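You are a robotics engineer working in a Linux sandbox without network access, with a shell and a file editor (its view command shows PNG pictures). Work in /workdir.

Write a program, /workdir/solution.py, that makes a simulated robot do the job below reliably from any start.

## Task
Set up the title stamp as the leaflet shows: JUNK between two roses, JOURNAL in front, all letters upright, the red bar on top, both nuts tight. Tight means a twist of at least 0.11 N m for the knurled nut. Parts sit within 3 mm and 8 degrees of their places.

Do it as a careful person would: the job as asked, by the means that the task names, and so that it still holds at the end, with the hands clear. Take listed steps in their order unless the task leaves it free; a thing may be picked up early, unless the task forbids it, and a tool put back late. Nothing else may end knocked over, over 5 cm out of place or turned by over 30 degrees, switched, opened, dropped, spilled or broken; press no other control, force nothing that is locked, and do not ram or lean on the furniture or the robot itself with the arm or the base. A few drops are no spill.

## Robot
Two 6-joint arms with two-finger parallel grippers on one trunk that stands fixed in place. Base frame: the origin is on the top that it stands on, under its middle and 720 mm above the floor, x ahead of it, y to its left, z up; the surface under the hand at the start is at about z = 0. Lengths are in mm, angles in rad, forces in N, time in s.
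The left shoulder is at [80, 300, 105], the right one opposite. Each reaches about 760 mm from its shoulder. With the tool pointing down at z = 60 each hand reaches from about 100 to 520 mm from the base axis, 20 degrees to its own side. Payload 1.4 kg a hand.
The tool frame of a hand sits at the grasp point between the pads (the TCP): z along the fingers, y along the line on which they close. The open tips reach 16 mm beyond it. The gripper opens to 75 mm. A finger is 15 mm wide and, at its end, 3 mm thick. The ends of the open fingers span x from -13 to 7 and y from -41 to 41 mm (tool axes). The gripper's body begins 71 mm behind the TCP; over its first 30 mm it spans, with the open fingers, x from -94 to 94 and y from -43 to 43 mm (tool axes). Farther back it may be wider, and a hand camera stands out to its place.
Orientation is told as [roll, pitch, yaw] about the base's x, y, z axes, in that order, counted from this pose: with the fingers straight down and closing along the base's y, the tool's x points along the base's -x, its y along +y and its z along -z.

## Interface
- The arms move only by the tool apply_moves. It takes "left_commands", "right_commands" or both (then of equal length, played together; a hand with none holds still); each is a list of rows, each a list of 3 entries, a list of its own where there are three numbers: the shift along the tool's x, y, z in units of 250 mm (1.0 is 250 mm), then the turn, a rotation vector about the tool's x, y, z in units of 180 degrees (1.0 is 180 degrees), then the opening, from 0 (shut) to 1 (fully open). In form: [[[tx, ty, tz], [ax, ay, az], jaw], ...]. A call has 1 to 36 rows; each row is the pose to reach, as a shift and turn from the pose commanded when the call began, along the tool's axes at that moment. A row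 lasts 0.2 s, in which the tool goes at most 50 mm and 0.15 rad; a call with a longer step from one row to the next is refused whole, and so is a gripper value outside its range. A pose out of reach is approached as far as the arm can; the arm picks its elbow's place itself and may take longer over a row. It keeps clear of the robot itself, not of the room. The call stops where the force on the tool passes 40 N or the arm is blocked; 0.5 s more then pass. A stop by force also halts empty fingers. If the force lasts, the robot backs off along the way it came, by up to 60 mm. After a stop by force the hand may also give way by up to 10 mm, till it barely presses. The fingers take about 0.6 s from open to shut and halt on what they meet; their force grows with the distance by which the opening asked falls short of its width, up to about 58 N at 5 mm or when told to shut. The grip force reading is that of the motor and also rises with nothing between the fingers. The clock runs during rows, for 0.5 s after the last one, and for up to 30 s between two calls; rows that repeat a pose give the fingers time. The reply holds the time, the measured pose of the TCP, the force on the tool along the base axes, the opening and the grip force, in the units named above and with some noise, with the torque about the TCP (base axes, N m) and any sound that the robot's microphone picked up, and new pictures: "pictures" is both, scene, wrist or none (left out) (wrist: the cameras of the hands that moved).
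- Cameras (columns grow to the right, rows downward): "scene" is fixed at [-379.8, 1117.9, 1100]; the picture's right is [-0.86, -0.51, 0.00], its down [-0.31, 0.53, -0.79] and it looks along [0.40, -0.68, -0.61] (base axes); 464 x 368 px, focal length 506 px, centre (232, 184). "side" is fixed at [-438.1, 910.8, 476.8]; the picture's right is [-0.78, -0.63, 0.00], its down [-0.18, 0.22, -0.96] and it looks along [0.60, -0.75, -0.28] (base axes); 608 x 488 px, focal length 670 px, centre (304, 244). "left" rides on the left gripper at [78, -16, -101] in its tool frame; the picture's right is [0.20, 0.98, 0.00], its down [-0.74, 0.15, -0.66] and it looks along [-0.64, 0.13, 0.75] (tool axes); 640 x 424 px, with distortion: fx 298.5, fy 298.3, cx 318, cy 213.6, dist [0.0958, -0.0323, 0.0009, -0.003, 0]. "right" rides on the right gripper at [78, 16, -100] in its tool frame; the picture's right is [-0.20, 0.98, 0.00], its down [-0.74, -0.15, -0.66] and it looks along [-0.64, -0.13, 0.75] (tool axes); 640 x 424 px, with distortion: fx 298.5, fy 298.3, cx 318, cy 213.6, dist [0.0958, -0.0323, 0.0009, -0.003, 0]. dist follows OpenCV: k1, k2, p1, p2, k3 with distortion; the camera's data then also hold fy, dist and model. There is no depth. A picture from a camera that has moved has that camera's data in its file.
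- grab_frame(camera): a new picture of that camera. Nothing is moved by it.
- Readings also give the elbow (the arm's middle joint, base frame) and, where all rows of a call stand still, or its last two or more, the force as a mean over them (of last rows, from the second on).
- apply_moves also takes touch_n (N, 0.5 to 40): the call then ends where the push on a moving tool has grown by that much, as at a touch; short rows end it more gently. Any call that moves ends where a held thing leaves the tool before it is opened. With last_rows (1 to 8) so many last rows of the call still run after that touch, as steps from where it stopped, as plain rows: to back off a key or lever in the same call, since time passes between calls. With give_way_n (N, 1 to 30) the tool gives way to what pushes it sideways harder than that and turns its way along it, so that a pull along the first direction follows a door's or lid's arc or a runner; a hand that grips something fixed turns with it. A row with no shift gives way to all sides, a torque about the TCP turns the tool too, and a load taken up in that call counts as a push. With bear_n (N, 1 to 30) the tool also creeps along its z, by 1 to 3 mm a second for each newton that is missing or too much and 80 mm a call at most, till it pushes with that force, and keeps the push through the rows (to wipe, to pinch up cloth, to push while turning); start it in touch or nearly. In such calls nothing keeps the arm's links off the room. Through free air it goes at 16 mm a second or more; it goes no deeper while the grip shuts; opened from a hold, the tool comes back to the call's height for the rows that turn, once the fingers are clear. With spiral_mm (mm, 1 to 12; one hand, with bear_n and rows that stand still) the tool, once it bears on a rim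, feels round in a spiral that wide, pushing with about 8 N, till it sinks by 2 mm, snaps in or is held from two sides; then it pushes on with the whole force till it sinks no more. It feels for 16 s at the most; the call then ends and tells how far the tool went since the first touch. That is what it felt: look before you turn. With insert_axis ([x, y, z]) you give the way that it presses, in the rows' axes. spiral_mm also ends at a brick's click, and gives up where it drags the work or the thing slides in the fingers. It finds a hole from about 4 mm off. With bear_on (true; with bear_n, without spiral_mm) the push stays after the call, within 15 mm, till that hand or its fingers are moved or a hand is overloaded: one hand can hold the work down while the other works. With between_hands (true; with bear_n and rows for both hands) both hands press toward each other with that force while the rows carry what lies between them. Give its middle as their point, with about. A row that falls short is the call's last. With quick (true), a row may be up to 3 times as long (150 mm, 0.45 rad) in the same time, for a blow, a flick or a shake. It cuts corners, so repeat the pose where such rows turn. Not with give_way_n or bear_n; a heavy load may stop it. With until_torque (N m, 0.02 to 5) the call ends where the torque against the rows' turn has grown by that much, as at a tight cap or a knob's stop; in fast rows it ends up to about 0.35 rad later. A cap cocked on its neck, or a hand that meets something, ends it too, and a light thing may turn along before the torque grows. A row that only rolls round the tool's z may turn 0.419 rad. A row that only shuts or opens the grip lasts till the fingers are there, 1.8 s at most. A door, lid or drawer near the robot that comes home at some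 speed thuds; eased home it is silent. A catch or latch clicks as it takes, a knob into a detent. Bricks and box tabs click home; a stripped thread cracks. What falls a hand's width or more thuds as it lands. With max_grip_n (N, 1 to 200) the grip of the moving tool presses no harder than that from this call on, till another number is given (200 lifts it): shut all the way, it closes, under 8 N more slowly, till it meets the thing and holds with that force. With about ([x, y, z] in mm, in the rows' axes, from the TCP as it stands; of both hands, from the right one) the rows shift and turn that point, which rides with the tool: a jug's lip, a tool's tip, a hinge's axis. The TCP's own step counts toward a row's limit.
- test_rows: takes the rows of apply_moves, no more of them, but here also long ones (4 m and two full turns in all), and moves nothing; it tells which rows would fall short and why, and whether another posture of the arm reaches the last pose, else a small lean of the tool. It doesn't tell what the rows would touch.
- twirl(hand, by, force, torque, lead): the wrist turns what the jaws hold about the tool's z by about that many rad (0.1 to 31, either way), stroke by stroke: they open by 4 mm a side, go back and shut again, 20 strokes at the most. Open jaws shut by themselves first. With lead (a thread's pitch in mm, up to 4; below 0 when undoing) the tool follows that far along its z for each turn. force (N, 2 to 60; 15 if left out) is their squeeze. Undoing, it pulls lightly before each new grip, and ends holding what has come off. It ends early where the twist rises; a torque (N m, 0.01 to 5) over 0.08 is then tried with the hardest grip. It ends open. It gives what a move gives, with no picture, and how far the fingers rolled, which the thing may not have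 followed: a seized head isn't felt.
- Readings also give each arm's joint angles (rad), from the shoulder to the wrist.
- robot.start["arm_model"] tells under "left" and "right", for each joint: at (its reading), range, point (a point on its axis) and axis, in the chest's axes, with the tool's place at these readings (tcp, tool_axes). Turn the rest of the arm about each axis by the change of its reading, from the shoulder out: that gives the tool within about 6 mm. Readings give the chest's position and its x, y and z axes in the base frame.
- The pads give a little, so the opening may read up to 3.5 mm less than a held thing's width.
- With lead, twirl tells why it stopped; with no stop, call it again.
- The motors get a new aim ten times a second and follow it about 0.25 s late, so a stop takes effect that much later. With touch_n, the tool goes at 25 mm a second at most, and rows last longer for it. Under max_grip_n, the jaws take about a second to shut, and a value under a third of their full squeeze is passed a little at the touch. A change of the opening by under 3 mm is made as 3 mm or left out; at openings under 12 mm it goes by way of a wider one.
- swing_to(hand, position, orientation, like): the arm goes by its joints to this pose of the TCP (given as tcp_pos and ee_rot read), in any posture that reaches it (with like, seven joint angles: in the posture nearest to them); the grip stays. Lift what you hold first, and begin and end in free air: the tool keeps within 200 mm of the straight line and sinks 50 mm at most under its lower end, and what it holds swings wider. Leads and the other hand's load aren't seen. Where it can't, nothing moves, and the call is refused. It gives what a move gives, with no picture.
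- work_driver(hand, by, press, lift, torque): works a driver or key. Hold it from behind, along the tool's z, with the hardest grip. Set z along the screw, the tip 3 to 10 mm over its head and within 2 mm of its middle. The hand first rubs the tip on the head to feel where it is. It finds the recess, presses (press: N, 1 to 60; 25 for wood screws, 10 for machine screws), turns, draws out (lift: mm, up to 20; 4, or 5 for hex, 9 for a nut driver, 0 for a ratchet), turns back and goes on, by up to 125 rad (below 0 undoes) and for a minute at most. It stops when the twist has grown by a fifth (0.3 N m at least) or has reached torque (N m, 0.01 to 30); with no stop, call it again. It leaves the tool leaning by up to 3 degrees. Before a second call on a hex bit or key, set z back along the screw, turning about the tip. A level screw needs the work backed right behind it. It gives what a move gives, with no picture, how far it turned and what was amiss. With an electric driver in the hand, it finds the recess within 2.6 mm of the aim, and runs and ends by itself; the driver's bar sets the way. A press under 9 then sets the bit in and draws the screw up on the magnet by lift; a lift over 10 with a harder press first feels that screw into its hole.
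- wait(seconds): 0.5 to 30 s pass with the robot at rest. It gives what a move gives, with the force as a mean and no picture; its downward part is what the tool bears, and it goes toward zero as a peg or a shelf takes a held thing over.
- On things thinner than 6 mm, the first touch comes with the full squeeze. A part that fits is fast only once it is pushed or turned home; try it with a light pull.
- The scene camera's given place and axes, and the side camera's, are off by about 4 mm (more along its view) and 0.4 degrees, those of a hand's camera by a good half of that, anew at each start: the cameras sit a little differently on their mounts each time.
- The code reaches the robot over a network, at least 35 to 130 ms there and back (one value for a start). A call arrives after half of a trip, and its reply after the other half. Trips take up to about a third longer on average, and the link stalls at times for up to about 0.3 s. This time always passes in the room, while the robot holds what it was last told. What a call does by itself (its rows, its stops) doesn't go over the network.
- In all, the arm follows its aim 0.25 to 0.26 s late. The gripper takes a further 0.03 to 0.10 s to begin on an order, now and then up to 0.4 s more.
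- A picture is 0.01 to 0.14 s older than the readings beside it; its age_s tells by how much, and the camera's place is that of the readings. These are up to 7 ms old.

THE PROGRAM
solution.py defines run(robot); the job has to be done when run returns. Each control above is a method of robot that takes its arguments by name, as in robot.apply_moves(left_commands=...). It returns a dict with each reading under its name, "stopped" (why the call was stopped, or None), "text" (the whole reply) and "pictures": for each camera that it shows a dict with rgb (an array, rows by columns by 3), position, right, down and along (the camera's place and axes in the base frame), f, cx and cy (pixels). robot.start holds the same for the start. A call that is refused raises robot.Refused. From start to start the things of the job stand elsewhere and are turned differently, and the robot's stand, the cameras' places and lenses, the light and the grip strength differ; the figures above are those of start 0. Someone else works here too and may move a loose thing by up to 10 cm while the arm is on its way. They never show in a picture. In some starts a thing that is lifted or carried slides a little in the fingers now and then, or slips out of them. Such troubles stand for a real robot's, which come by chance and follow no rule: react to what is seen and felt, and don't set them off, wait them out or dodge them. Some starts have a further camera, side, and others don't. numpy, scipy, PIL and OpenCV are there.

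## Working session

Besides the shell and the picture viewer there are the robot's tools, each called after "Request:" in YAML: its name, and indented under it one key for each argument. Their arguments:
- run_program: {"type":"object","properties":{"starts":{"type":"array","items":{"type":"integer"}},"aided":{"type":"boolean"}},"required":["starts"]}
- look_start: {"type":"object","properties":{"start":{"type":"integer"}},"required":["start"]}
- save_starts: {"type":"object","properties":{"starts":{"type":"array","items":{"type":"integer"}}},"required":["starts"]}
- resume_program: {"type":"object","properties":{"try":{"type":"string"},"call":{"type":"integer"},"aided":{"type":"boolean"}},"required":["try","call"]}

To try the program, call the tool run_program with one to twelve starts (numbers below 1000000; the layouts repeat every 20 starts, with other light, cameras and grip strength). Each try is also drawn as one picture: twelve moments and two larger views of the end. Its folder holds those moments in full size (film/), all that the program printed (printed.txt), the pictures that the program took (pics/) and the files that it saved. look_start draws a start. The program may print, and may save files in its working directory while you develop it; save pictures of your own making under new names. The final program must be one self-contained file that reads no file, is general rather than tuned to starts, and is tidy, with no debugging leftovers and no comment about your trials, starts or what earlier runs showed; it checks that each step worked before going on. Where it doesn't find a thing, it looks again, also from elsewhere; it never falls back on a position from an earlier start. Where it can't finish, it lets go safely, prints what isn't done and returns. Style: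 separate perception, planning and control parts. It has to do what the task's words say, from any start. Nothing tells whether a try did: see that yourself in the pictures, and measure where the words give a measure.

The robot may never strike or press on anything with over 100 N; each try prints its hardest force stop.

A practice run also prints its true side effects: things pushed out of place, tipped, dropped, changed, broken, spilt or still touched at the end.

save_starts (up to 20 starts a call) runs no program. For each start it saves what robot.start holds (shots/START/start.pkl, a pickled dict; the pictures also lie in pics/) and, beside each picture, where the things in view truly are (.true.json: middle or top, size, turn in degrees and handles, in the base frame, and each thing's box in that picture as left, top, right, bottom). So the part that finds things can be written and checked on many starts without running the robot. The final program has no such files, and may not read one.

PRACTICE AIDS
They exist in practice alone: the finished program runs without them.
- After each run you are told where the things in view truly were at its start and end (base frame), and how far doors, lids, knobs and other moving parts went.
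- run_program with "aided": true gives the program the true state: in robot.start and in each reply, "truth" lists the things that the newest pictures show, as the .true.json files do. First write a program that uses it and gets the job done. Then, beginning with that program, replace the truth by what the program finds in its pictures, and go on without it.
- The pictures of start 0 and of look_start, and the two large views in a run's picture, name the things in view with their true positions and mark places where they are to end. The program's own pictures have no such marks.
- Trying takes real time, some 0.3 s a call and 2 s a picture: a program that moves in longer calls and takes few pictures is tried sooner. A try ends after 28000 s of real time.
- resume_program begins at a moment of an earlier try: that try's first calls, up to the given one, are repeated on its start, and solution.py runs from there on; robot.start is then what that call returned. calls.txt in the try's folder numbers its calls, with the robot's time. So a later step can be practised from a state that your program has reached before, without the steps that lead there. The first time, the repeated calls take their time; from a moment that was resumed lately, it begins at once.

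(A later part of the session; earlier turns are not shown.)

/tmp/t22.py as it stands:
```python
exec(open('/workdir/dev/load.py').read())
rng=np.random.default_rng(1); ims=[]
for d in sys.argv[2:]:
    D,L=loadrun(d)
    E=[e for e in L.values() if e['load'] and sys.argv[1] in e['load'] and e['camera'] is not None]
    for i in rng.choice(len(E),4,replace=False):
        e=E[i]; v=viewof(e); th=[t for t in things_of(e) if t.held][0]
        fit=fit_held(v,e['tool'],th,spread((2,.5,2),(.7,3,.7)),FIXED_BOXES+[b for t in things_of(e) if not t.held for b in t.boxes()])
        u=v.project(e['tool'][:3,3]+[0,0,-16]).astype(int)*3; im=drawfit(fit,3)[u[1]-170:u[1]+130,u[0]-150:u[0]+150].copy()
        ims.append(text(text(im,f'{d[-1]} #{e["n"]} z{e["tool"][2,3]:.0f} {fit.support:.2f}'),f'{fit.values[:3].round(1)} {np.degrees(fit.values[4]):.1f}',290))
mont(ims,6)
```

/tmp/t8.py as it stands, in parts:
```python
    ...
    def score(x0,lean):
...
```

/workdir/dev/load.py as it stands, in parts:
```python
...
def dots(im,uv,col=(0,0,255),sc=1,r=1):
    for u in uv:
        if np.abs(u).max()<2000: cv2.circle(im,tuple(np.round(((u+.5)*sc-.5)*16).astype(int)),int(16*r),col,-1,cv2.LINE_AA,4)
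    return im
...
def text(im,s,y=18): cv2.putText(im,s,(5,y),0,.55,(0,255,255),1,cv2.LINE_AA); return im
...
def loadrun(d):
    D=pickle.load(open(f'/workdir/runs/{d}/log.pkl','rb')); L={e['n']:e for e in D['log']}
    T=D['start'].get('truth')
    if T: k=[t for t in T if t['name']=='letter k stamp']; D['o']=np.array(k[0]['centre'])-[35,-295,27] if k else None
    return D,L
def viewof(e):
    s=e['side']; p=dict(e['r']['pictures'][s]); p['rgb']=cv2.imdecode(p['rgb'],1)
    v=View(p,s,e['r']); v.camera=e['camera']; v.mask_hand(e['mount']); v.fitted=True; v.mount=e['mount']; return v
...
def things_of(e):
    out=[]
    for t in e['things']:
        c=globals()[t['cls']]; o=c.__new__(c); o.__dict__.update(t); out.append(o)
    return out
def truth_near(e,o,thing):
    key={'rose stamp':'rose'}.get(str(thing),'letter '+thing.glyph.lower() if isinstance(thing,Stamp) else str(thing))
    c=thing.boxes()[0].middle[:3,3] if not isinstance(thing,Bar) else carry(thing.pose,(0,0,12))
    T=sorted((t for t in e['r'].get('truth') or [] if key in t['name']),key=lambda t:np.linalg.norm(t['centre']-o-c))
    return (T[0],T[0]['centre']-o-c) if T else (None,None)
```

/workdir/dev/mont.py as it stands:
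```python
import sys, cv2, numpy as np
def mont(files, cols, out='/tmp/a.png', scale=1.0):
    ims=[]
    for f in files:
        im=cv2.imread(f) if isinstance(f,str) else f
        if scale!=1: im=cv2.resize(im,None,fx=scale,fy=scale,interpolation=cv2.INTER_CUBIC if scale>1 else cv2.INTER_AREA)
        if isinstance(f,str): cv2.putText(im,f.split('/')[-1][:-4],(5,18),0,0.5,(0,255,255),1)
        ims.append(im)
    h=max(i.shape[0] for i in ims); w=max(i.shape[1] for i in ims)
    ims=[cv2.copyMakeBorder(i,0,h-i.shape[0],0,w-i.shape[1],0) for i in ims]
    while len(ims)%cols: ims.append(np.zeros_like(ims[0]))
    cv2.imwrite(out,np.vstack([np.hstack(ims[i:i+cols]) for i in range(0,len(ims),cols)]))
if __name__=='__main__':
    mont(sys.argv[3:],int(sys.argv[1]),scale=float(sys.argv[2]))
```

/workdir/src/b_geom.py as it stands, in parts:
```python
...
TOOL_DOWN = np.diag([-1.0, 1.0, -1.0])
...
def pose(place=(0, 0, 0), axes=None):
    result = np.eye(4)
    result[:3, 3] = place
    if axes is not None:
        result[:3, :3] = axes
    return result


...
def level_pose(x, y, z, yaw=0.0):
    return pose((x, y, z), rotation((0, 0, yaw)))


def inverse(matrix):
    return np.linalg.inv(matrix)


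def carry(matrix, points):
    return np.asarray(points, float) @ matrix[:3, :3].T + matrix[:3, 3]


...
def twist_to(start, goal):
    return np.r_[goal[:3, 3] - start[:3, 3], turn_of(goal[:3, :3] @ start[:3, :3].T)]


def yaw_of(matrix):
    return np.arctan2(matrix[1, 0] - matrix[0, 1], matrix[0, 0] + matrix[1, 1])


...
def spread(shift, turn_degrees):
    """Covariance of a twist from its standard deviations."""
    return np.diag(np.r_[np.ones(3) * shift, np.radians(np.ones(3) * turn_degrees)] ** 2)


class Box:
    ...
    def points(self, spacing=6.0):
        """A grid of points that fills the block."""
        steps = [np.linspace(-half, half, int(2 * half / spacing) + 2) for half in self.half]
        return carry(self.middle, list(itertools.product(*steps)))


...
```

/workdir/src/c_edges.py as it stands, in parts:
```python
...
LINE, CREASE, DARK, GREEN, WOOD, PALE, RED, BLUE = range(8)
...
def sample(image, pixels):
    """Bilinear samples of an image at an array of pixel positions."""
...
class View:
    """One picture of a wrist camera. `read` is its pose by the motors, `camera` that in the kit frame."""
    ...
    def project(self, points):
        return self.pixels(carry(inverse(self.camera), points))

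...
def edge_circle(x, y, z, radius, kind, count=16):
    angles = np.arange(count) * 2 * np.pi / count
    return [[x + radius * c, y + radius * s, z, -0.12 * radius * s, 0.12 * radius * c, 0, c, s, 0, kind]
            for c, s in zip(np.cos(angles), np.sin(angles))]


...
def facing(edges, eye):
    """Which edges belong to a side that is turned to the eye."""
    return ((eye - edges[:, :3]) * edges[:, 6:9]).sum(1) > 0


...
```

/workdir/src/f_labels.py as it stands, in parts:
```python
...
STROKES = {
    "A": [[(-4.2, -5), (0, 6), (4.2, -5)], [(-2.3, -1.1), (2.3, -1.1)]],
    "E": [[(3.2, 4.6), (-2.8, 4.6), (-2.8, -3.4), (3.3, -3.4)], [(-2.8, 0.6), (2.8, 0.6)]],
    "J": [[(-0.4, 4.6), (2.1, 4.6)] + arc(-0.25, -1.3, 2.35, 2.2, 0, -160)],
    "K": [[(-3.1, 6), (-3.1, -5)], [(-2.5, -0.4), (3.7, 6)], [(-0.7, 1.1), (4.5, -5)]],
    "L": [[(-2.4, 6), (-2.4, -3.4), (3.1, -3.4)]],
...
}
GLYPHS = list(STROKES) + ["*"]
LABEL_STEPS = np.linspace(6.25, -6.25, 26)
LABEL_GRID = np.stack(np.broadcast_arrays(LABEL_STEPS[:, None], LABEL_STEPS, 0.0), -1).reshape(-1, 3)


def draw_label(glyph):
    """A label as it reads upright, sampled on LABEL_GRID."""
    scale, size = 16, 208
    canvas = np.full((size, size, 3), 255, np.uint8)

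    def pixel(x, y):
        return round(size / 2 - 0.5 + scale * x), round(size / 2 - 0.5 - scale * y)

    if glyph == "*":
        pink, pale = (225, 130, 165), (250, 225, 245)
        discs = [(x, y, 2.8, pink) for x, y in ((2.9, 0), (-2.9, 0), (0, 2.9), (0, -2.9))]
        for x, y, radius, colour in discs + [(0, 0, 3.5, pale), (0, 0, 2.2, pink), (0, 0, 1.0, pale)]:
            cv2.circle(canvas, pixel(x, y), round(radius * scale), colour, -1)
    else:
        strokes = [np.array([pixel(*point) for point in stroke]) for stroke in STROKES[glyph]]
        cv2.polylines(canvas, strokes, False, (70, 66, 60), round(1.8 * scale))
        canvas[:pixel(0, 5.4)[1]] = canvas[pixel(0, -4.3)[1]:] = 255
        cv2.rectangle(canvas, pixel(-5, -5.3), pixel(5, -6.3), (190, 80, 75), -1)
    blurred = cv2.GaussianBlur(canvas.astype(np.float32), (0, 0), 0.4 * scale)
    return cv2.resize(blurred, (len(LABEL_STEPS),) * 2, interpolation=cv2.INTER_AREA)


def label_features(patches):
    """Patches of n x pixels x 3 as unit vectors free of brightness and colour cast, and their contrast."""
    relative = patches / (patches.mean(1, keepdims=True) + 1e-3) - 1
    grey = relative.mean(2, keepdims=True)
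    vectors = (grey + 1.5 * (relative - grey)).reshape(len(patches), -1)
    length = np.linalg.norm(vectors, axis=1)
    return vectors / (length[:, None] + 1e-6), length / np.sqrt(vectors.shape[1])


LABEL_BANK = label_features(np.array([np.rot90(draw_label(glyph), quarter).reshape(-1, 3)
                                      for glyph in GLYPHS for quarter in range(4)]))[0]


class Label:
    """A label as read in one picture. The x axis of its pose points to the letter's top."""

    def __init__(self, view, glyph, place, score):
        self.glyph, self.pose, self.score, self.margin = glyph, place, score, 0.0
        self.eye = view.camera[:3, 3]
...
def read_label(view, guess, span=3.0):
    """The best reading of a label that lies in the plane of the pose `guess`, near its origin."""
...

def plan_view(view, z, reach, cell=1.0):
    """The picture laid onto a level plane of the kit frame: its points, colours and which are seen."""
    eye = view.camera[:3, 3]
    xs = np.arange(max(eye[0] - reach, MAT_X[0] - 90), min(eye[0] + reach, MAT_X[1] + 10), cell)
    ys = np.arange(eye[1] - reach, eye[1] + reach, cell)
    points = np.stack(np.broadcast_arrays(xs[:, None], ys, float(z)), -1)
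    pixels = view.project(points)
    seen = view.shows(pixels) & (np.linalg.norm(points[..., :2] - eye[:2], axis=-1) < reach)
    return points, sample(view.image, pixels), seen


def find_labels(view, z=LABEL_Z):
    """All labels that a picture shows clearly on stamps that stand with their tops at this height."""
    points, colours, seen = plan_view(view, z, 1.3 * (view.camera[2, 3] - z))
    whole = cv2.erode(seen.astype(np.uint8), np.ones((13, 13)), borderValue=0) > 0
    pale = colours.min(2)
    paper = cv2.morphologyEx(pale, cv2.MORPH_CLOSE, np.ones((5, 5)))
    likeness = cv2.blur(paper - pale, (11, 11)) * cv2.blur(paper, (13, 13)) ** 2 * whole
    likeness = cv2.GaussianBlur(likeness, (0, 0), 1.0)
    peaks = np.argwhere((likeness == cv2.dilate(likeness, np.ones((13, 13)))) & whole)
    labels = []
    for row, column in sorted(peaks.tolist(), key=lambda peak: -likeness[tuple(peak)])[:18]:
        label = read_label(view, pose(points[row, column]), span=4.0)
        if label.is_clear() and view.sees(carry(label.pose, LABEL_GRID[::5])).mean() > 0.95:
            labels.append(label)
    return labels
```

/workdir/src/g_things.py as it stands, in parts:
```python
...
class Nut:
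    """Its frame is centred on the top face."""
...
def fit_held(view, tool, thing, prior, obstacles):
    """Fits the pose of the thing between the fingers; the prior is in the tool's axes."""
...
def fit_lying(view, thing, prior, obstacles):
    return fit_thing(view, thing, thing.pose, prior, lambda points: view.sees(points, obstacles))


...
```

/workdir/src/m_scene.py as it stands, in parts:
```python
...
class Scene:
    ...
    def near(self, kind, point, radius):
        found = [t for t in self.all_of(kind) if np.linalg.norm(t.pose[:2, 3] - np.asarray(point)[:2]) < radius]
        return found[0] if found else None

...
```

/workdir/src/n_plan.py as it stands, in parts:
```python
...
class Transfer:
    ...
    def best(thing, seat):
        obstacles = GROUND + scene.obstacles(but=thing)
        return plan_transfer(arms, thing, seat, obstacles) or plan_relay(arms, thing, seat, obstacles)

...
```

View /tmp/a.png

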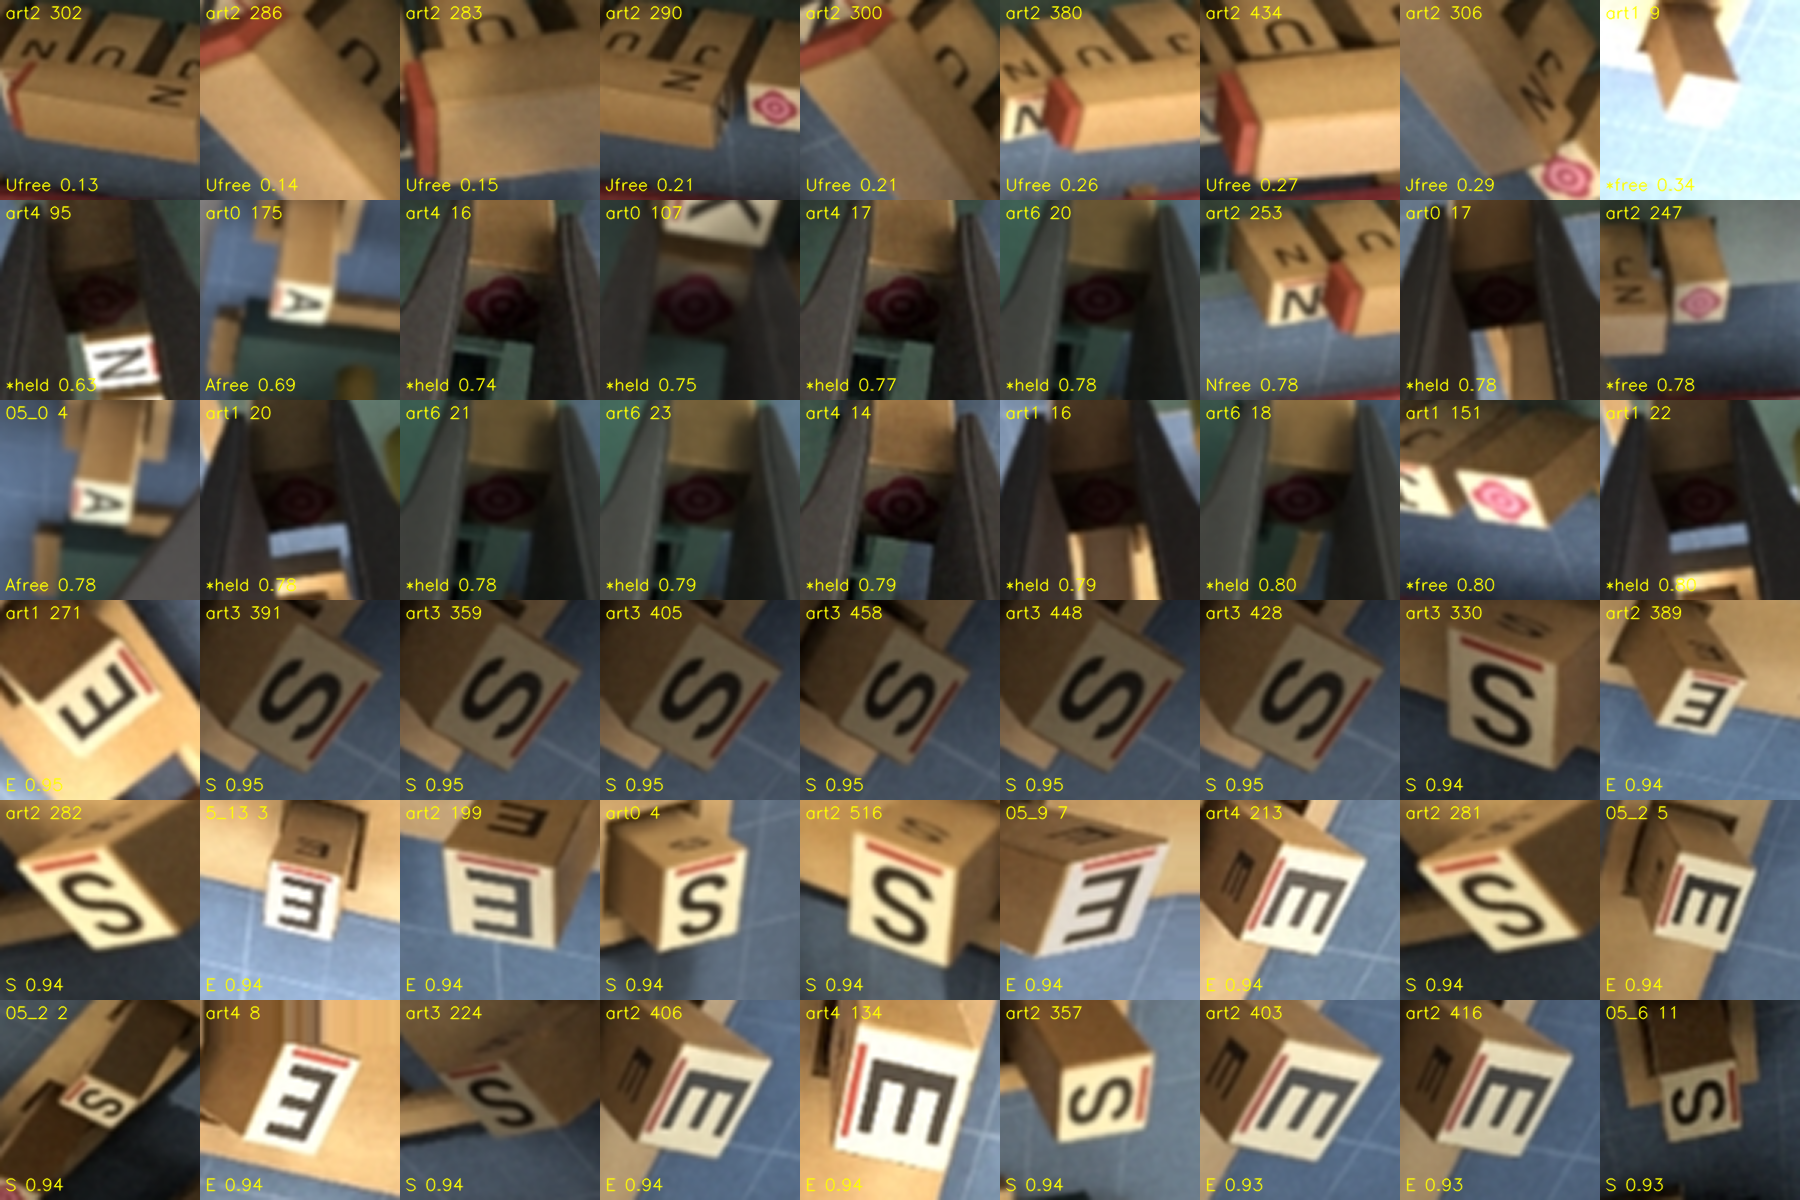

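```bash
cd /workdir; cp -r src /tmp/src_bak2; python3 - <<'EOF'
s=open('src/f_labels.py').read()
a=s.index('def draw_label'); b=s.index('def plan_view')
new='''def draw_label(glyph):
    """A label as it reads upright, with a white margin of 4 mm, at two pixels to the mm."""
    scale, size = 16, 336
    canvas = np.full((size, size, 3), 255, np.uint8)

    def pixel(x, y):
        return round(size / 2 - 0.5 + scale * x), round(size / 2 - 0.5 - scale * y)

    if glyph == "*":
        pink, pale = (225, 130, 165), (240, 195, 215)
        discs = [(x, y, 2.8, pink) for x, y in ((2.9, 0), (-2.9, 0), (0, 2.9), (0, -2.9))]
        for x, y, radius, colour in discs + [(0, 0, 3.5, pale), (0, 0, 2.2, pink), (0, 0, 1.0, pale)]:
            cv2.circle(canvas, pixel(x, y), round(radius * scale), colour, -1)
    else:
        strokes = [np.array([pixel(*point) for point in stroke]) for stroke in STROKES[glyph]]
        cv2.polylines(canvas, strokes, False, (70, 66, 60), round(1.8 * scale))
        canvas[:pixel(0, 5.4)[1]] = canvas[pixel(0, -4.3)[1]:] = 255
        cv2.rectangle(canvas, pixel(-5, -5.3), pixel(5, -6.3), (190, 80, 75), -1)
    blurred = cv2.GaussianBlur(np.float32(canvas / 255), (0, 0), 0.4 * scale)
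    return cv2.resize(blurred, (size // 8,) * 2, interpolation=cv2.INTER_AREA)


def ink(colours, cell):
    """How much darker each pixel is than the paper round it, whatever the shading."""
    grey = colours @ np.float32((0.3, 0.5, 0.2)) + 0.01
    disc = cv2.getStructuringElement(cv2.MORPH_ELLIPSE, (int(3.5 / cell) | 1,) * 2)
    return 1 - grey / cv2.morphologyEx(grey, cv2.MORPH_CLOSE, disc)


def label_features(patches):
    """Rows of ink on LABEL_GRID as unit vectors without their smooth part; faint ones come out shorter."""
    vectors = patches - patches @ SMOOTH @ SMOOTH.T
    return vectors / np.maximum(np.linalg.norm(vectors, axis=1, keepdims=True), 0.25)


# For each glyph, its label at each quarter turn that looks different.
TEMPLATES = {glyph: label_features(np.array([np.rot90(ink(draw_label(glyph), 0.5)[8:-8, 8:-8], quarter).ravel()
                                             for quarter in range(1 if glyph == "*" else 4)], np.float32))
             for glyph in [*STROKES, "*"]}


class Label:
    """A label as read in one picture. The x axis of its pose points to the letter's top."""

    def __init__(self, view, glyph, place, score):
        self.glyph, self.pose, self.score, self.margin = glyph, place, score, 0.0
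        paper = np.percentile(sample(view.image, view.project(carry(place, LABEL_GRID))), 80, axis=0)
        strip = [[(x, y, 0) for y in np.linspace(-4, 4, 9)] for x in (-5.4, -5.8, -6.2)]
        red, green, blue = (sample(view.image, view.project(carry(place, strip))).mean(1) / (paper + 1e-3)).T
        self.underline = (red - green - 1.5 * np.abs(green - blue)).max()

    def merit(self):
        """The match, with a bonus for a red line under a letter that reads the same upside down."""
        return self.score + (self.glyph in "NOS") * np.clip(2 * self.underline, -0.05, 0.05)

    def is_clear(self):
        return self.score > 0.78 and self.margin > 0.05


class LabelReader:
    """Reads a label that lies in the plane of the pose `guess`, within `span` of its origin."""
    CELL = 0.25

    def __init__(self, view, guess, span):
        self.view, self.guess, self.shifts = view, guess, np.arange(-span, span + 0.1)
        self.half = int((span + 12) / self.CELL)
        steps = np.arange(-self.half, self.half + 1) * self.CELL
        plane = carry(guess, np.stack(np.broadcast_arrays(steps, steps[:, None], 0.0), -1))
        self.ink = ink(cv2.GaussianBlur(sample(view.image, view.project(plane)), (0, 0), 0.8), self.CELL)

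    def _search(self, middle, shifts, turns, templates):
        """For each template, the best of these places round the middle, and its score."""
        trials = middle + np.array(list(itertools.product(shifts, shifts, turns)))
        cos, sin = np.cos(trials[:, 2:]), np.sin(trials[:, 2:])
        x, y = LABEL_GRID[:, 0], LABEL_GRID[:, 1]
        pixels = np.stack([trials[:, :1] + cos * x - sin * y, trials[:, 1:2] + sin * x + cos * y], -1)
        scores = label_features(sample(self.ink, pixels / self.CELL + self.half)) @ templates.T
        return trials[scores.argmax(0)], scores.max(0)

    def _refine(self, glyph, quarter, place):
        for shift, turn in ((0.6, 0.12), (0.3, 0.06), (0.15, 0.03), (0.07, 0.015)):
            (place,), (score,) = self._search(place, (-shift, 0, shift), (-turn, 0, turn), TEMPLATES[glyph][[quarter]])
        return Label(self.view, glyph, self.guess @ level_pose(*place[:2], 0, place[2] + quarter * np.pi / 2), score)

    def follow(self, glyph):
        """The best match of a label that is known to stand about upright."""
        (place,), _ = self._search(0, self.shifts, np.radians([-12, 0, 12]), TEMPLATES[glyph][:1])
        return self._refine(glyph, 0, place)

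    def read(self):
        """The best reading among all glyphs and turns."""
        names = [(glyph, quarter) for glyph, turns in TEMPLATES.items() for quarter in range(len(turns))]
        places, scores = self._search(0, self.shifts, np.radians(np.arange(-30, 46, 15)),
                                      np.concatenate(list(TEMPLATES.values())))
        entries = np.argsort(-scores)[:3 if scores.max() > 0.55 else 1]
        best, *others = sorted((self._refine(*names[i], places[i]) for i in entries), key=lambda label: -label.merit())
        if others:
            best.margin = best.merit() - others[0].merit()
        return best


'''
s=s[:a]+new+s[b:]
s=s.replace('GLYPHS = list(STROKES) + ["*"]\n','')
s=s.replace('''0.0), -1).reshape(-1, 3)

''','''0.0), -1).reshape(-1, 3)
SMOOTH = np.linalg.qr(np.float32([LABEL_GRID[:, 0] ** i * LABEL_GRID[:, 1] ** j
                                  for i in range(3) for j in range(3 - i)]).T)[0]

''',1)
s=s.replace("read_label(view, pose(points[row, column]), span=4.0)","LabelReader(view, pose(points[row, column]), 4).read()")
open('src/f_labels.py','w').write(s)
EOF
cat > /tmp/t26.py <<'EOF'
exec(open('/workdir/dev/load.py').read())
S=pickle.load(open('/tmp/lab.pkl','rb'))
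def mk(d):
    v=View.__new__(View); v.__dict__.update(d); v.image=v.image.astype(np.float32)/255; return v
R={}; t0=time.time(); wrong=[]; off={}
for tag,cat,g,p,d in S:
    if tag[0]=='013_start2' and tag[1]>240: continue
    v=mk(d); r=LabelReader(v,p,4); a=r.read()
    if g=='-':
        if a.glyph not in 'EMS' or a.score<.85: R.setdefault(cat,[]).append((max(r.follow(x).score for x in 'JUNKORAL*'),a.score,a.margin,a.is_clear()))
        continue
    f=r.follow(g); tw=twist_to(p,a.pose); ok=a.glyph==g and (g=='*' or abs(tw[5])<.3)
    if a.is_clear() and not ok: wrong.append((tag,cat,g,a.glyph,a.score,a.margin))
    R.setdefault(cat+('*' if g=='*' else ''),[]).append((f.score,a.score,a.margin,a.is_clear() and ok))
    if cat!='held' and f.score>.8: off.setdefault(g,[]).append(_:=twist_to(np.eye(4),inverse(p)@f.pose)[[0,1,5]]*[1,1,57.3])
for c,a in sorted(R.items()):
    a=np.array(a); q=[0,1,5,50] if c!='none' else [100,99,95,50]; print(c,len(a),'follow',np.percentile(a[:,0],q),'read',np.percentile(a[:,1],q),'margin',np.percentile(a[:,2],q),'clear',a[:,3].mean().round(3))
print(wrong, time.time()-t0)
for g,a in off.items(): print(g,np.mean(a,0),np.std(a,0))
EOF
python3 /tmp/t26.py; sed -i 's/spread((2,.5,2),(.7,3,.7))/spread((2,.5,2),(.7,1.5,.7))/' /tmp/t22.py; python3 /tmp/t22.py nut 013_start{0,1,2,3,4,6}
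```

```text
free 454 follow [0.71 0.84 0.89 0.96] read [0.71 0.84 0.89 0.96] margin [0.   0.03 0.09 0.25] clear 0.967
free* 79 follow [0.34 0.72 0.86 0.94] read [0.42 0.74 0.86 0.94] margin [0.   0.   0.3  0.44] clear 0.975
held 189 follow [0.83 0.84 0.86 0.9 ] read [0.83 0.84 0.86 0.9 ] margin [0.02 0.04 0.07 0.21] clear 0.984
held* 37 follow [0.62 0.65 0.74 0.8 ] read [0.62 0.65 0.74 0.8 ] margin [0.04 0.09 0.19 0.28] clear 0.649
near 145 follow [0.85 0.86 0.91 0.96] read [0.85 0.86 0.89 0.96] margin [0.   0.01 0.08 0.25] clear 0.959
near* 16 follow [0.91 0.91 0.92 0.95] read [0.91 0.91 0.92 0.95] margin [0.34 0.34 0.35 0.43] clear 1.0
none 241 follow [0.79 0.61 0.55 0.41] read [0.82 0.78 0.72 0.57] margin [0.2  0.19 0.15 0.  ] clear 0.008
[(('013_start1', 143), 'near', 'O', 'O', np.float32(0.87399065), np.float32(0.098337054)), (('013_start1', 160), 'free', 'O', 'O', np.float32(0.94155455), np.float32(0.10002768)), (('013_start3', 118), 'near', 'O', 'O', np.float32(0.8929889), np.float32(0.0793038)), (('013_start4', 22), 'free', 'O', 'O', np.float32(0.92588806), np.float32(0.07287246)), (('013_start6', 229), 'free', 'O', 'O', np.float32(0.9110308), np.float32(0.05512303))] 33.81651163101196
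U [-0.09  0.07 -0.04] [0.32 0.22 0.8 ]
K [ 0.   -0.03 -0.78] [0.2  0.19 0.36]
* [0.05 0.07 0.13] [0.26 0.21 0.53]
J [-0.07  0.24 -0.25] [0.21 0.27 0.6 ]
R [ 0.1  -0.07  0.06] [0.13 0.3  0.22]
L [ 0.06  0.02 -0.7 ] [0.14 0.18 0.34]
N [-0.2  -0.06 -0.06] [0.23 0.23 0.28]
O [ 0.1  -0.19 -1.84] [0.12 0.25 5.23]
A [-0.02 -0.01 -0.02] [0.11 0.36 0.39]
```

```bash
cd /workdir; python3 - <<'EOF'
s=open('src/f_labels.py').read()
a=s.index('def ink('); b=s.index('class Label:')
new='''def ink(colours, cell):
    """How much darker than the paper round it each pixel is, and how red, whatever the shading."""
    grey = colours @ np.float32((0.3, 0.5, 0.2)) + 0.01
    disc = cv2.getStructuringElement(cv2.MORPH_ELLIPSE, (int(3.5 / cell) | 1,) * 2)
    paper = cv2.morphologyEx(grey, cv2.MORPH_CLOSE, disc)
    return np.stack([paper - grey, REDW * (colours[..., 0] - 1.05 * colours[..., 1])], -1) / paper[..., None]


def label_features(patches):
    """Patches of ink on LABEL_GRID as unit vectors without their smooth part; faint ones come out shorter."""
    layers = np.swapaxes(patches, 1, 2).reshape(-1, len(SMOOTH))
    vectors = (layers - layers @ SMOOTH @ SMOOTH.T).reshape(len(patches), -1)
    return vectors / np.maximum(np.linalg.norm(vectors, axis=1, keepdims=True), 0.25)


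def label_templates(glyph):
    """The label's features at each quarter turn that looks different."""
    upright = ink(draw_label(glyph), 0.5)[8:-8, 8:-8]
    return label_features(np.array([np.rot90(upright, quarter).reshape(-1, 2)
                                    for quarter in range(1 if glyph == "*" else 4)]))


TEMPLATES = {glyph: label_templates(glyph) for glyph in [*STROKES, "*"]}


'''
s=s[:a]+new+s[b:]
open('src/f_labels.py','w').write(s)
EOF
for w in 0.7 1.2; do (echo "REDW=$w"; cat /tmp/t26.py) > /tmp/t26b.py; python3 /tmp/t26b.py; done
```

```text
free 454 follow [0.71 0.83 0.89 0.95] read [0.71 0.83 0.89 0.95] margin [0.04 0.08 0.12 0.26] clear 0.989
free* 79 follow [0.25 0.63 0.79 0.87] read [0.3  0.64 0.79 0.87] margin [0.   0.26 0.38 0.51] clear 0.949
held 189 follow [0.7  0.76 0.82 0.88] read [0.7  0.76 0.82 0.88] margin [0.03 0.04 0.09 0.22] clear 0.958
held* 37 follow [0.6  0.61 0.63 0.71] read [0.6  0.61 0.63 0.71] margin [0.14 0.15 0.18 0.3 ] clear 0.216
near 145 follow [0.84 0.86 0.89 0.95] read [0.84 0.86 0.89 0.95] margin [0.08 0.09 0.11 0.26] clear 1.0
near* 16 follow [0.78 0.79 0.81 0.86] read [0.78 0.79 0.81 0.86] margin [0.31 0.32 0.33 0.43] clear 1.0
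none 241 follow [0.77 0.57 0.49 0.36] read [0.81 0.79 0.68 0.49] margin [0.19 0.15 0.12 0.  ] clear 0.012
[(('013_start6', 229), 'free', 'O', 'O', np.float32(0.88448143), np.float32(0.051347256))] 39.50133562088013
U [-0.08  0.07 -0.01] [0.32 0.22 0.74]
K [ 0.01 -0.03 -0.8 ] [0.2  0.19 0.34]
* [0.05 0.07 0.11] [0.25 0.21 0.47]
J [-0.07  0.23 -0.12] [0.21 0.27 0.53]
R [ 0.1  -0.07  0.03] [0.13 0.3  0.16]
L [ 0.06  0.02 -0.7 ] [0.13 0.18 0.34]
N [-0.19 -0.06 -0.05] [0.24 0.23 0.26]
O [ 0.1  -0.21  0.17] [0.11 0.24 0.94]
A [-0.02 -0.01 -0.02] [0.11 0.36 0.39]
free 454 follow [0.71 0.83 0.88 0.95] read [0.71 0.83 0.88 0.95] margin [0.06 0.13 0.15 0.25] clear 0.996
free* 79 follow [0.25 0.61 0.75 0.88] read [0.32 0.63 0.75 0.88] margin [0.   0.3  0.41 0.55] clear 0.937
held 189 follow [0.53 0.59 0.75 0.85] read [0.53 0.59 0.75 0.85] margin [0.   0.   0.11 0.22] clear 0.868
held* 37 follow [0.59 0.59 0.59 0.69] read [0.59 0.59 0.59 0.69] margin [0.25 0.25 0.25 0.36] clear 0.108
near 145 follow [0.79 0.84 0.88 0.94] read [0.79 0.84 0.88 0.94] margin [0.1  0.11 0.12 0.27] clear 1.0
near* 16 follow [0.78 0.79 0.82 0.86] read [0.78 0.79 0.82 0.86] margin [0.42 0.42 0.44 0.52] clear 1.0
none 241 follow [0.75 0.54 0.45 0.33] read [0.8  0.79 0.63 0.42] margin [0.16 0.13 0.11 0.  ] clear 0.012
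[] 37.86557984352112
U [-0.06  0.07  0.01] [0.31 0.22 0.7 ]
K [ 0.02 -0.04 -0.82] [0.21 0.19 0.32]
* [0.05 0.07 0.09] [0.26 0.21 0.4 ]
J [-0.06  0.23  0.04] [0.21 0.27 0.39]
R [ 0.1  -0.07  0.  ] [0.13 0.3  0.23]
L [ 0.07  0.02 -0.61] [0.13 0.18 0.39]
N [-0.18 -0.06 -0.03] [0.24 0.23 0.24]
O [ 0.09 -0.21 -0.06] [0.12 0.24 0.67]
A [-0.01 -0.01 -0.02] [0.11 0.36 0.37]
```

View /tmp/a.png

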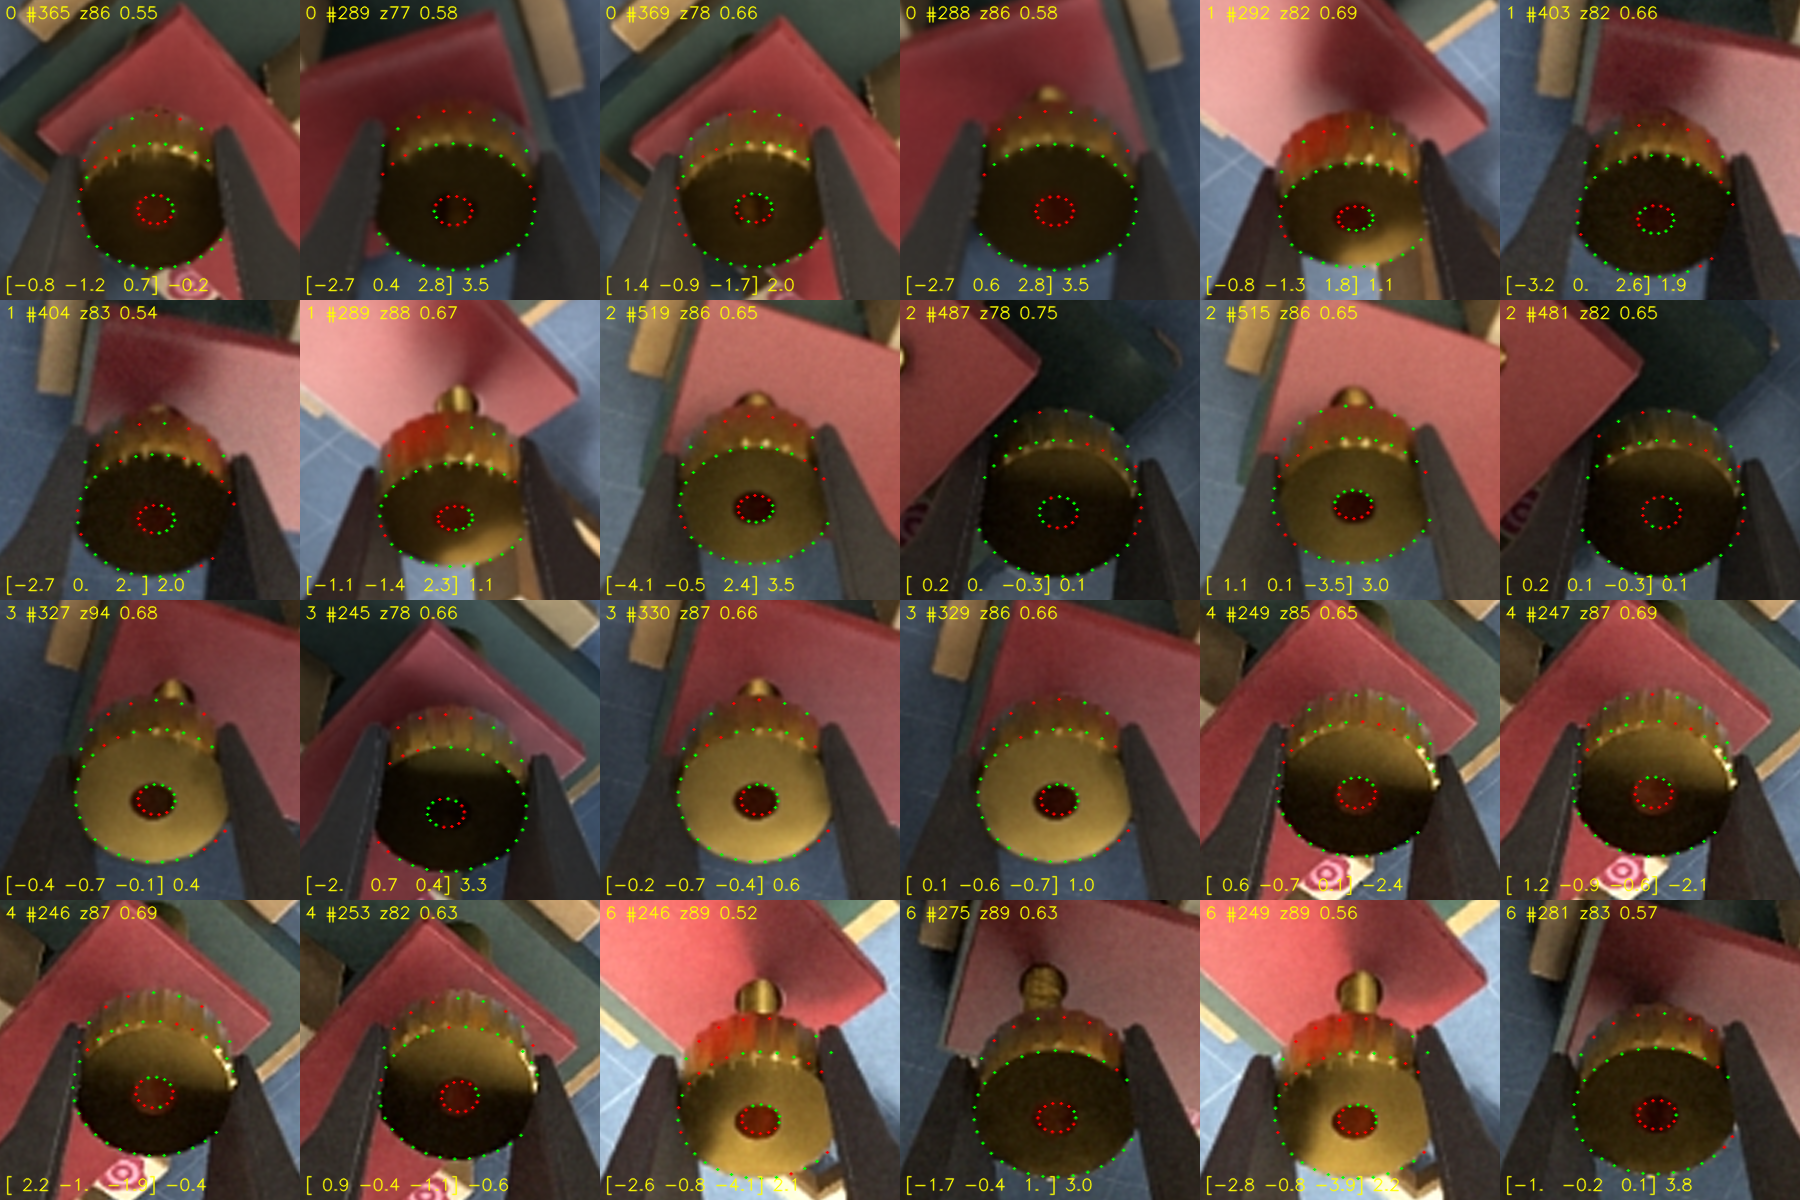

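```bash
cd /workdir; sed -i 's/REDW \* (colours\[..., 0\] - 1.05 \* colours\[..., 1\])/0.7 * (colours[..., 0] - 1.05 * colours[..., 1])/' src/f_labels.py; cat > /tmp/t27.py <<'EOF'
# rectified nut tops at true pose (lying, hand near)
exec(open('/workdir/dev/load.py').read())
ims=[]
for d in sys.argv[1:]:
    D,L=loadrun(d); k=0
    for n,e in L.items():
        if 'max_grip_n' in e['kw'] and n+2 in L and L[n+2]['load']=='knurled nut' and k<2:
            k+=1; first=max(m for m in range(n-8,n) if L[m]['tool'][2,3]>40)
            for m in (first,n-1):
                e=L[m]; v=viewof(e); T=min((t for t in e['r']['truth'] if 'nut' in t['name']),key=lambda t:np.linalg.norm(t['centre']-D['o']-e['tool'][:3,3]))
                c=T['centre']-D['o']; c[2]=17; yaw=yaw_of(e['tool'][:3,:3]@TOOL_DOWN); P=level_pose(*c,yaw)
                st=(np.arange(300)-149.5)*.125; pl=carry(P,np.stack(np.broadcast_arrays(-st[:,None],-st,0.),-1))
                im=np.uint8(np.clip(sample(v.image,v.project(pl)),0,1)**.7*255)[...,::-1].copy()
                for r in (3,12): dots(im,149.5+8*r*np.c_[np.cos(a:=np.arange(0,6.28,.5236 if r<5 else .2618)),np.sin(a)],(0,255,0))
                nut=[t for t in things_of(L[m+1]) if isinstance(t,Nut)]; nut=min(nut,key=lambda t:np.linalg.norm(t.pose[:3,3]-c))
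                ims.append(text(text(im,f'{d[-1]} #{m} z{e["tool"][2,3]:.0f}'),f'{carry(inverse(P),nut.pose[:3,3]).round(1)}',290))
mont(ims,6)
EOF
python3 /tmp/t27.py 013_start{0,1,2,3,4,6}
```

```text
(no output)
```

View /tmp/a.png

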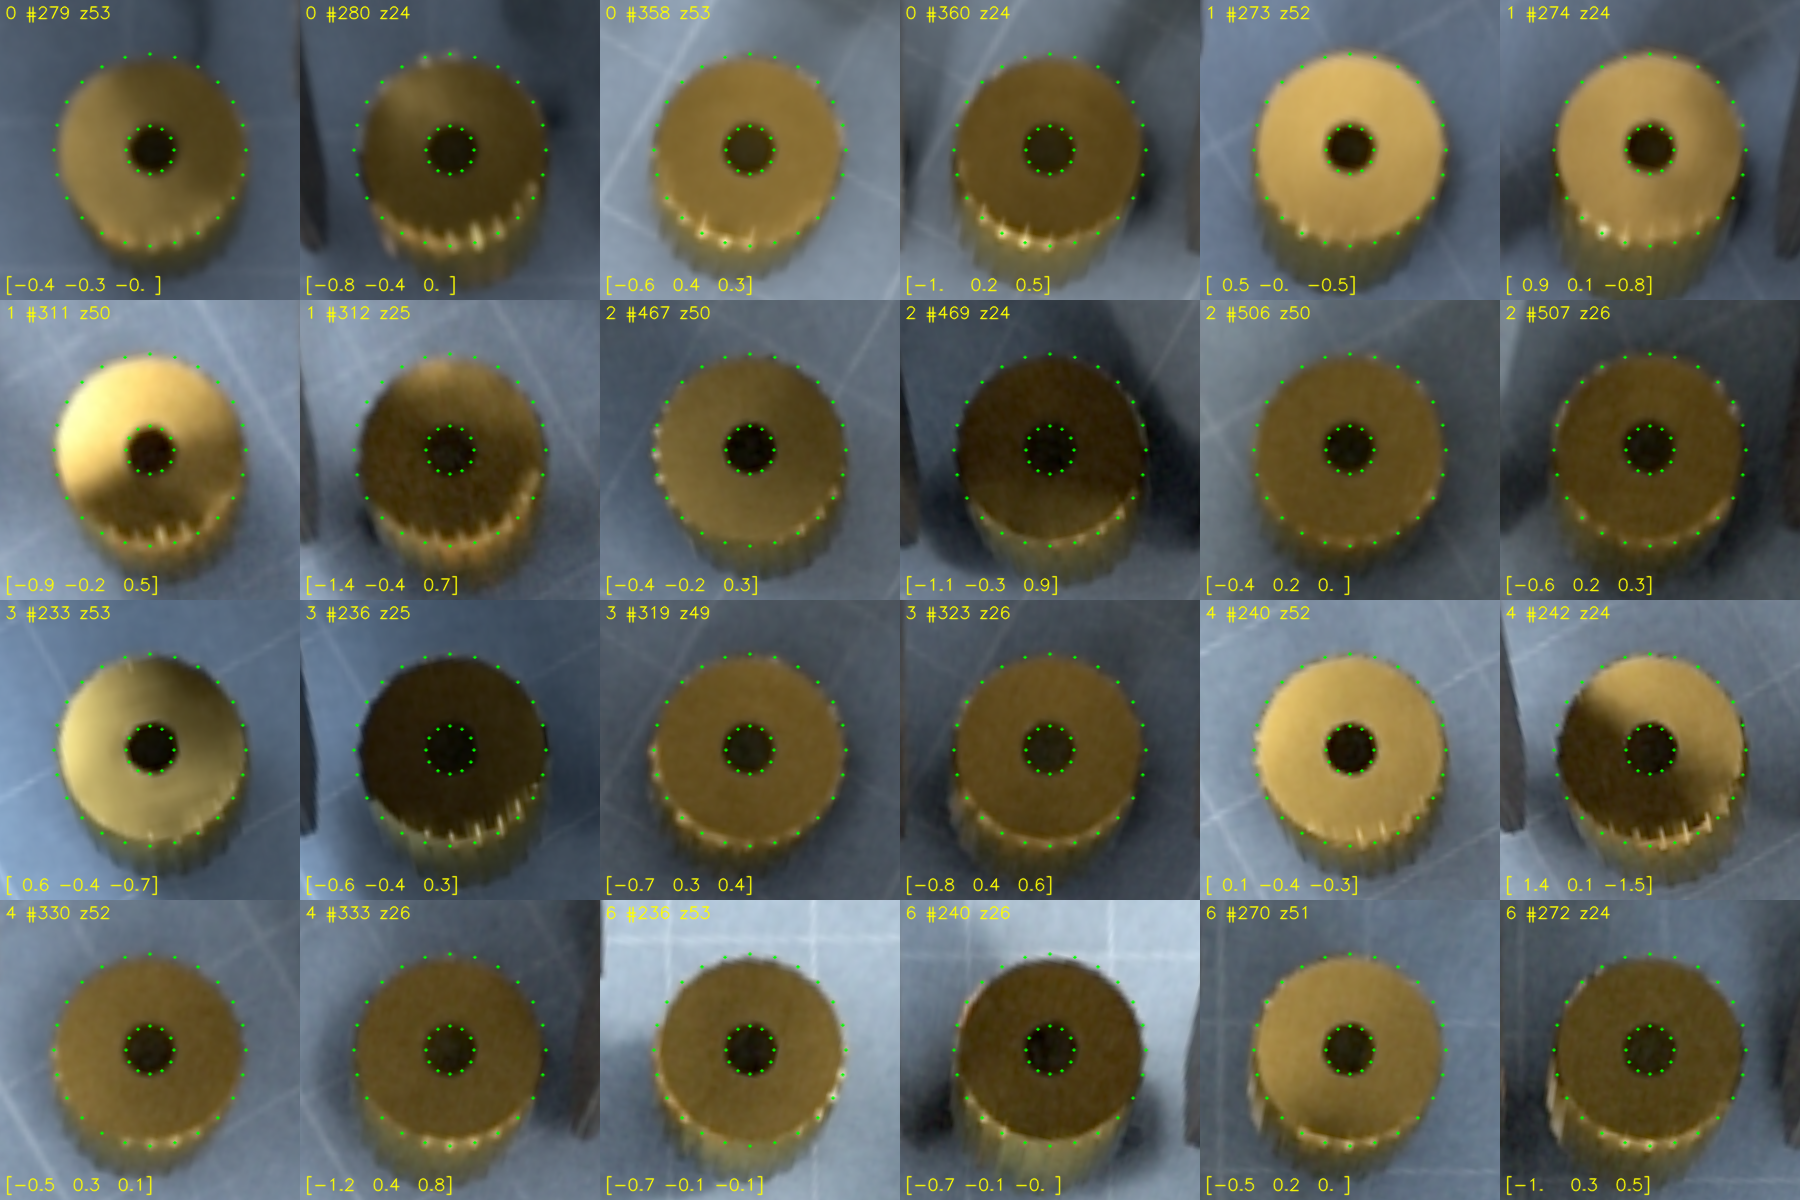

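```bash
cd /workdir; cat > /tmp/t28.py <<'EOF'
exec(open('/workdir/dev/load.py').read())
S=[];H=[]
for d in ['013_start%d'%s for s in (0,1,2,3,4,6)]:
    D,L=loadrun(d)
    for n,e in L.items():
        if 'max_grip_n' in e['kw'] and n+2 in L and L[n+2]['load']=='knurled nut':
            first=max(m for m in range(n-8,n) if L[m]['tool'][2,3]>40)
            for m in range(first,n):
                e=L[m]; T=min((t for t in e['r']['truth'] if 'nut' in t['name']),key=lambda t:np.linalg.norm(t['centre']-D['o']-e['tool'][:3,3]))
                c=T['centre']-D['o']; c[2]=17; S.append((viewof(e),level_pose(*c,yaw_of(e['tool'][:3,:3]@TOOL_DOWN))))
            G=[];m=n+2
            while L[m]['load']:
                e=L[m]; m+=1
                if e['camera'] is None: continue
                th=[t for t in things_of(e) if t.held][0]; t,dd=truth_near(e,D['o'],th)
                if t and t['tilt']<4: G.append((viewof(e),e['tool'],inverse(e['tool'])@pose(dd)@th.pose))
            if G:
                g=G[0][2].copy(); g[:3,3]=np.mean([x[2][:3,3] for x in G],0); H+=[(v,t,g) for v,t,_ in G[:5]]
def model(rf,rn,rh,foot,kind=DARK):
    def edges(eye):
        far=np.array(edge_circle(0,0,0,rf,CREASE,32)); near=np.array(edge_circle(0,0,0,rn or 1,CREASE,32)); ft=np.array(edge_circle(0,0,-(foot or 8),12,CREASE,20))
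        return np.concatenate([far[~facing(far,eye)],near[facing(near,eye)&bool(rn)],edge_circle(0,0,0,rh,kind,14),ft[facing(ft,eye)&bool(foot)]])
    Nut.edges=staticmethod(edges)
for a in [(11.95,11.95,2.75,8),(11.7,11.7,3.1,8),(11.7,11.3,3.1,8),(11.7,11.3,3.1,7.5),(11.7,11.3,3.1,0),(11.7,0,3.1,0),(11.8,0,3.1,7.5),(11.7,11.3,3.1,7.5,CREASE),(11.8,11.3,3.2,7.5,CREASE),(11.6,11.3,3.2,7.5,CREASE)]:
    model(*a); out=[]
    for z in (0.01,2):
        F=[fit_lying(v,Nut(P@pose((.7,-.5,0))),spread((2,2,z),.1),[]) for v,P in S]; E=np.array([carry(inverse(P),f.pose[:3,3]) for f,(v,P) in zip(F,S)]); out+=[E.mean(0)[:2+(z>1)],E.std(0)[:2+(z>1)]]
    G=[fit_held(v,t,Nut(t@g),spread((2,.3,2),.3),[]) for v,t,g in H]; E=np.array([f.values[:3] for f in G])
    print(a,*out,round(np.mean([f.support for f in F]),2),'held',E.mean(0),E.std(0),np.percentile([f.support for f in G],[0,50]))
EOF
python3 /tmp/t28.py
```

```text
(11.95, 11.95, 2.75, 8) [-0.49  0.03] [0.24 0.28] [ 0.02 -0.02 -0.5 ] [1.58 0.44 1.84] 0.69 held [-2.01 -0.    3.09] [1.8  0.43 2.07] [0.44 0.59]
(11.7, 11.7, 3.1, 8) [ 0.03 -0.03] [0.27 0.2 ] [-0.1  -0.08  0.19] [1.78 0.44 2.35] 0.82 held [-1.63 -0.01  2.37] [1.1  0.31 1.35] [0.45 0.7 ]
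(11.7, 11.3, 3.1, 8) [ 0.   -0.01] [0.15 0.21] [-0.13 -0.03  0.22] [1.13 0.32 1.59] 0.8 held [-0.71  0.07  1.33] [0.74 0.2  0.9 ] [0.42 0.71]
(11.7, 11.3, 3.1, 7.5) [ 0.01 -0.01] [0.14 0.2 ] [-0.08 -0.03  0.17] [1.16 0.32 1.66] 0.8 held [-0.76  0.06  1.39] [0.75 0.19 0.91] [0.46 0.69]
(11.7, 11.3, 3.1, 0) [ 0.02 -0.02] [0.12 0.21] [ 0.18 -0.03 -0.22] [0.85 0.25 1.24] 0.9 held [-0.76  0.07  1.39] [0.75 0.17 0.9 ] [0.52 0.8 ]
(11.7, 0, 3.1, 0) [-0.02 -0.01] [0.13 0.2 ] [ 0.34 -0.02 -0.45] [0.48 0.2  0.7 ] 0.98 held [-0.73  0.02  1.35] [0.67 0.12 0.75] [0.47 0.8 ]
(11.8, 0, 3.1, 7.5) [-0.09  0.  ] [0.14 0.21] [ 0.42 -0.03 -0.66] [0.88 0.22 1.19] 0.8 held [-0.28 -0.04  0.98] [1.5  0.27 1.62] [0.39 0.64]
(11.7, 11.3, 3.1, 7.5, 1) [ 0.01 -0.01] [0.14 0.2 ] [-0.08 -0.03  0.16] [1.16 0.32 1.66] 0.8 held [-0.66  0.05  1.24] [0.75 0.19 0.91] [0.57 0.77]
(11.8, 11.3, 3.2, 7.5, 1) [-0.02 -0.01] [0.16 0.21] [ 0.29 -0.04 -0.46] [1.22 0.29 1.68] 0.8 held [-0.97  0.05  1.71] [0.78 0.21 0.93] [0.64 0.79]
(11.6, 11.3, 3.2, 7.5, 1) [ 0.06 -0.01] [0.14 0.19] [-0.24 -0.01  0.46] [1.18 0.34 1.71] 0.8 held [-0.54  0.07  1.  ] [0.74 0.17 0.89] [0.65 0.79]
```

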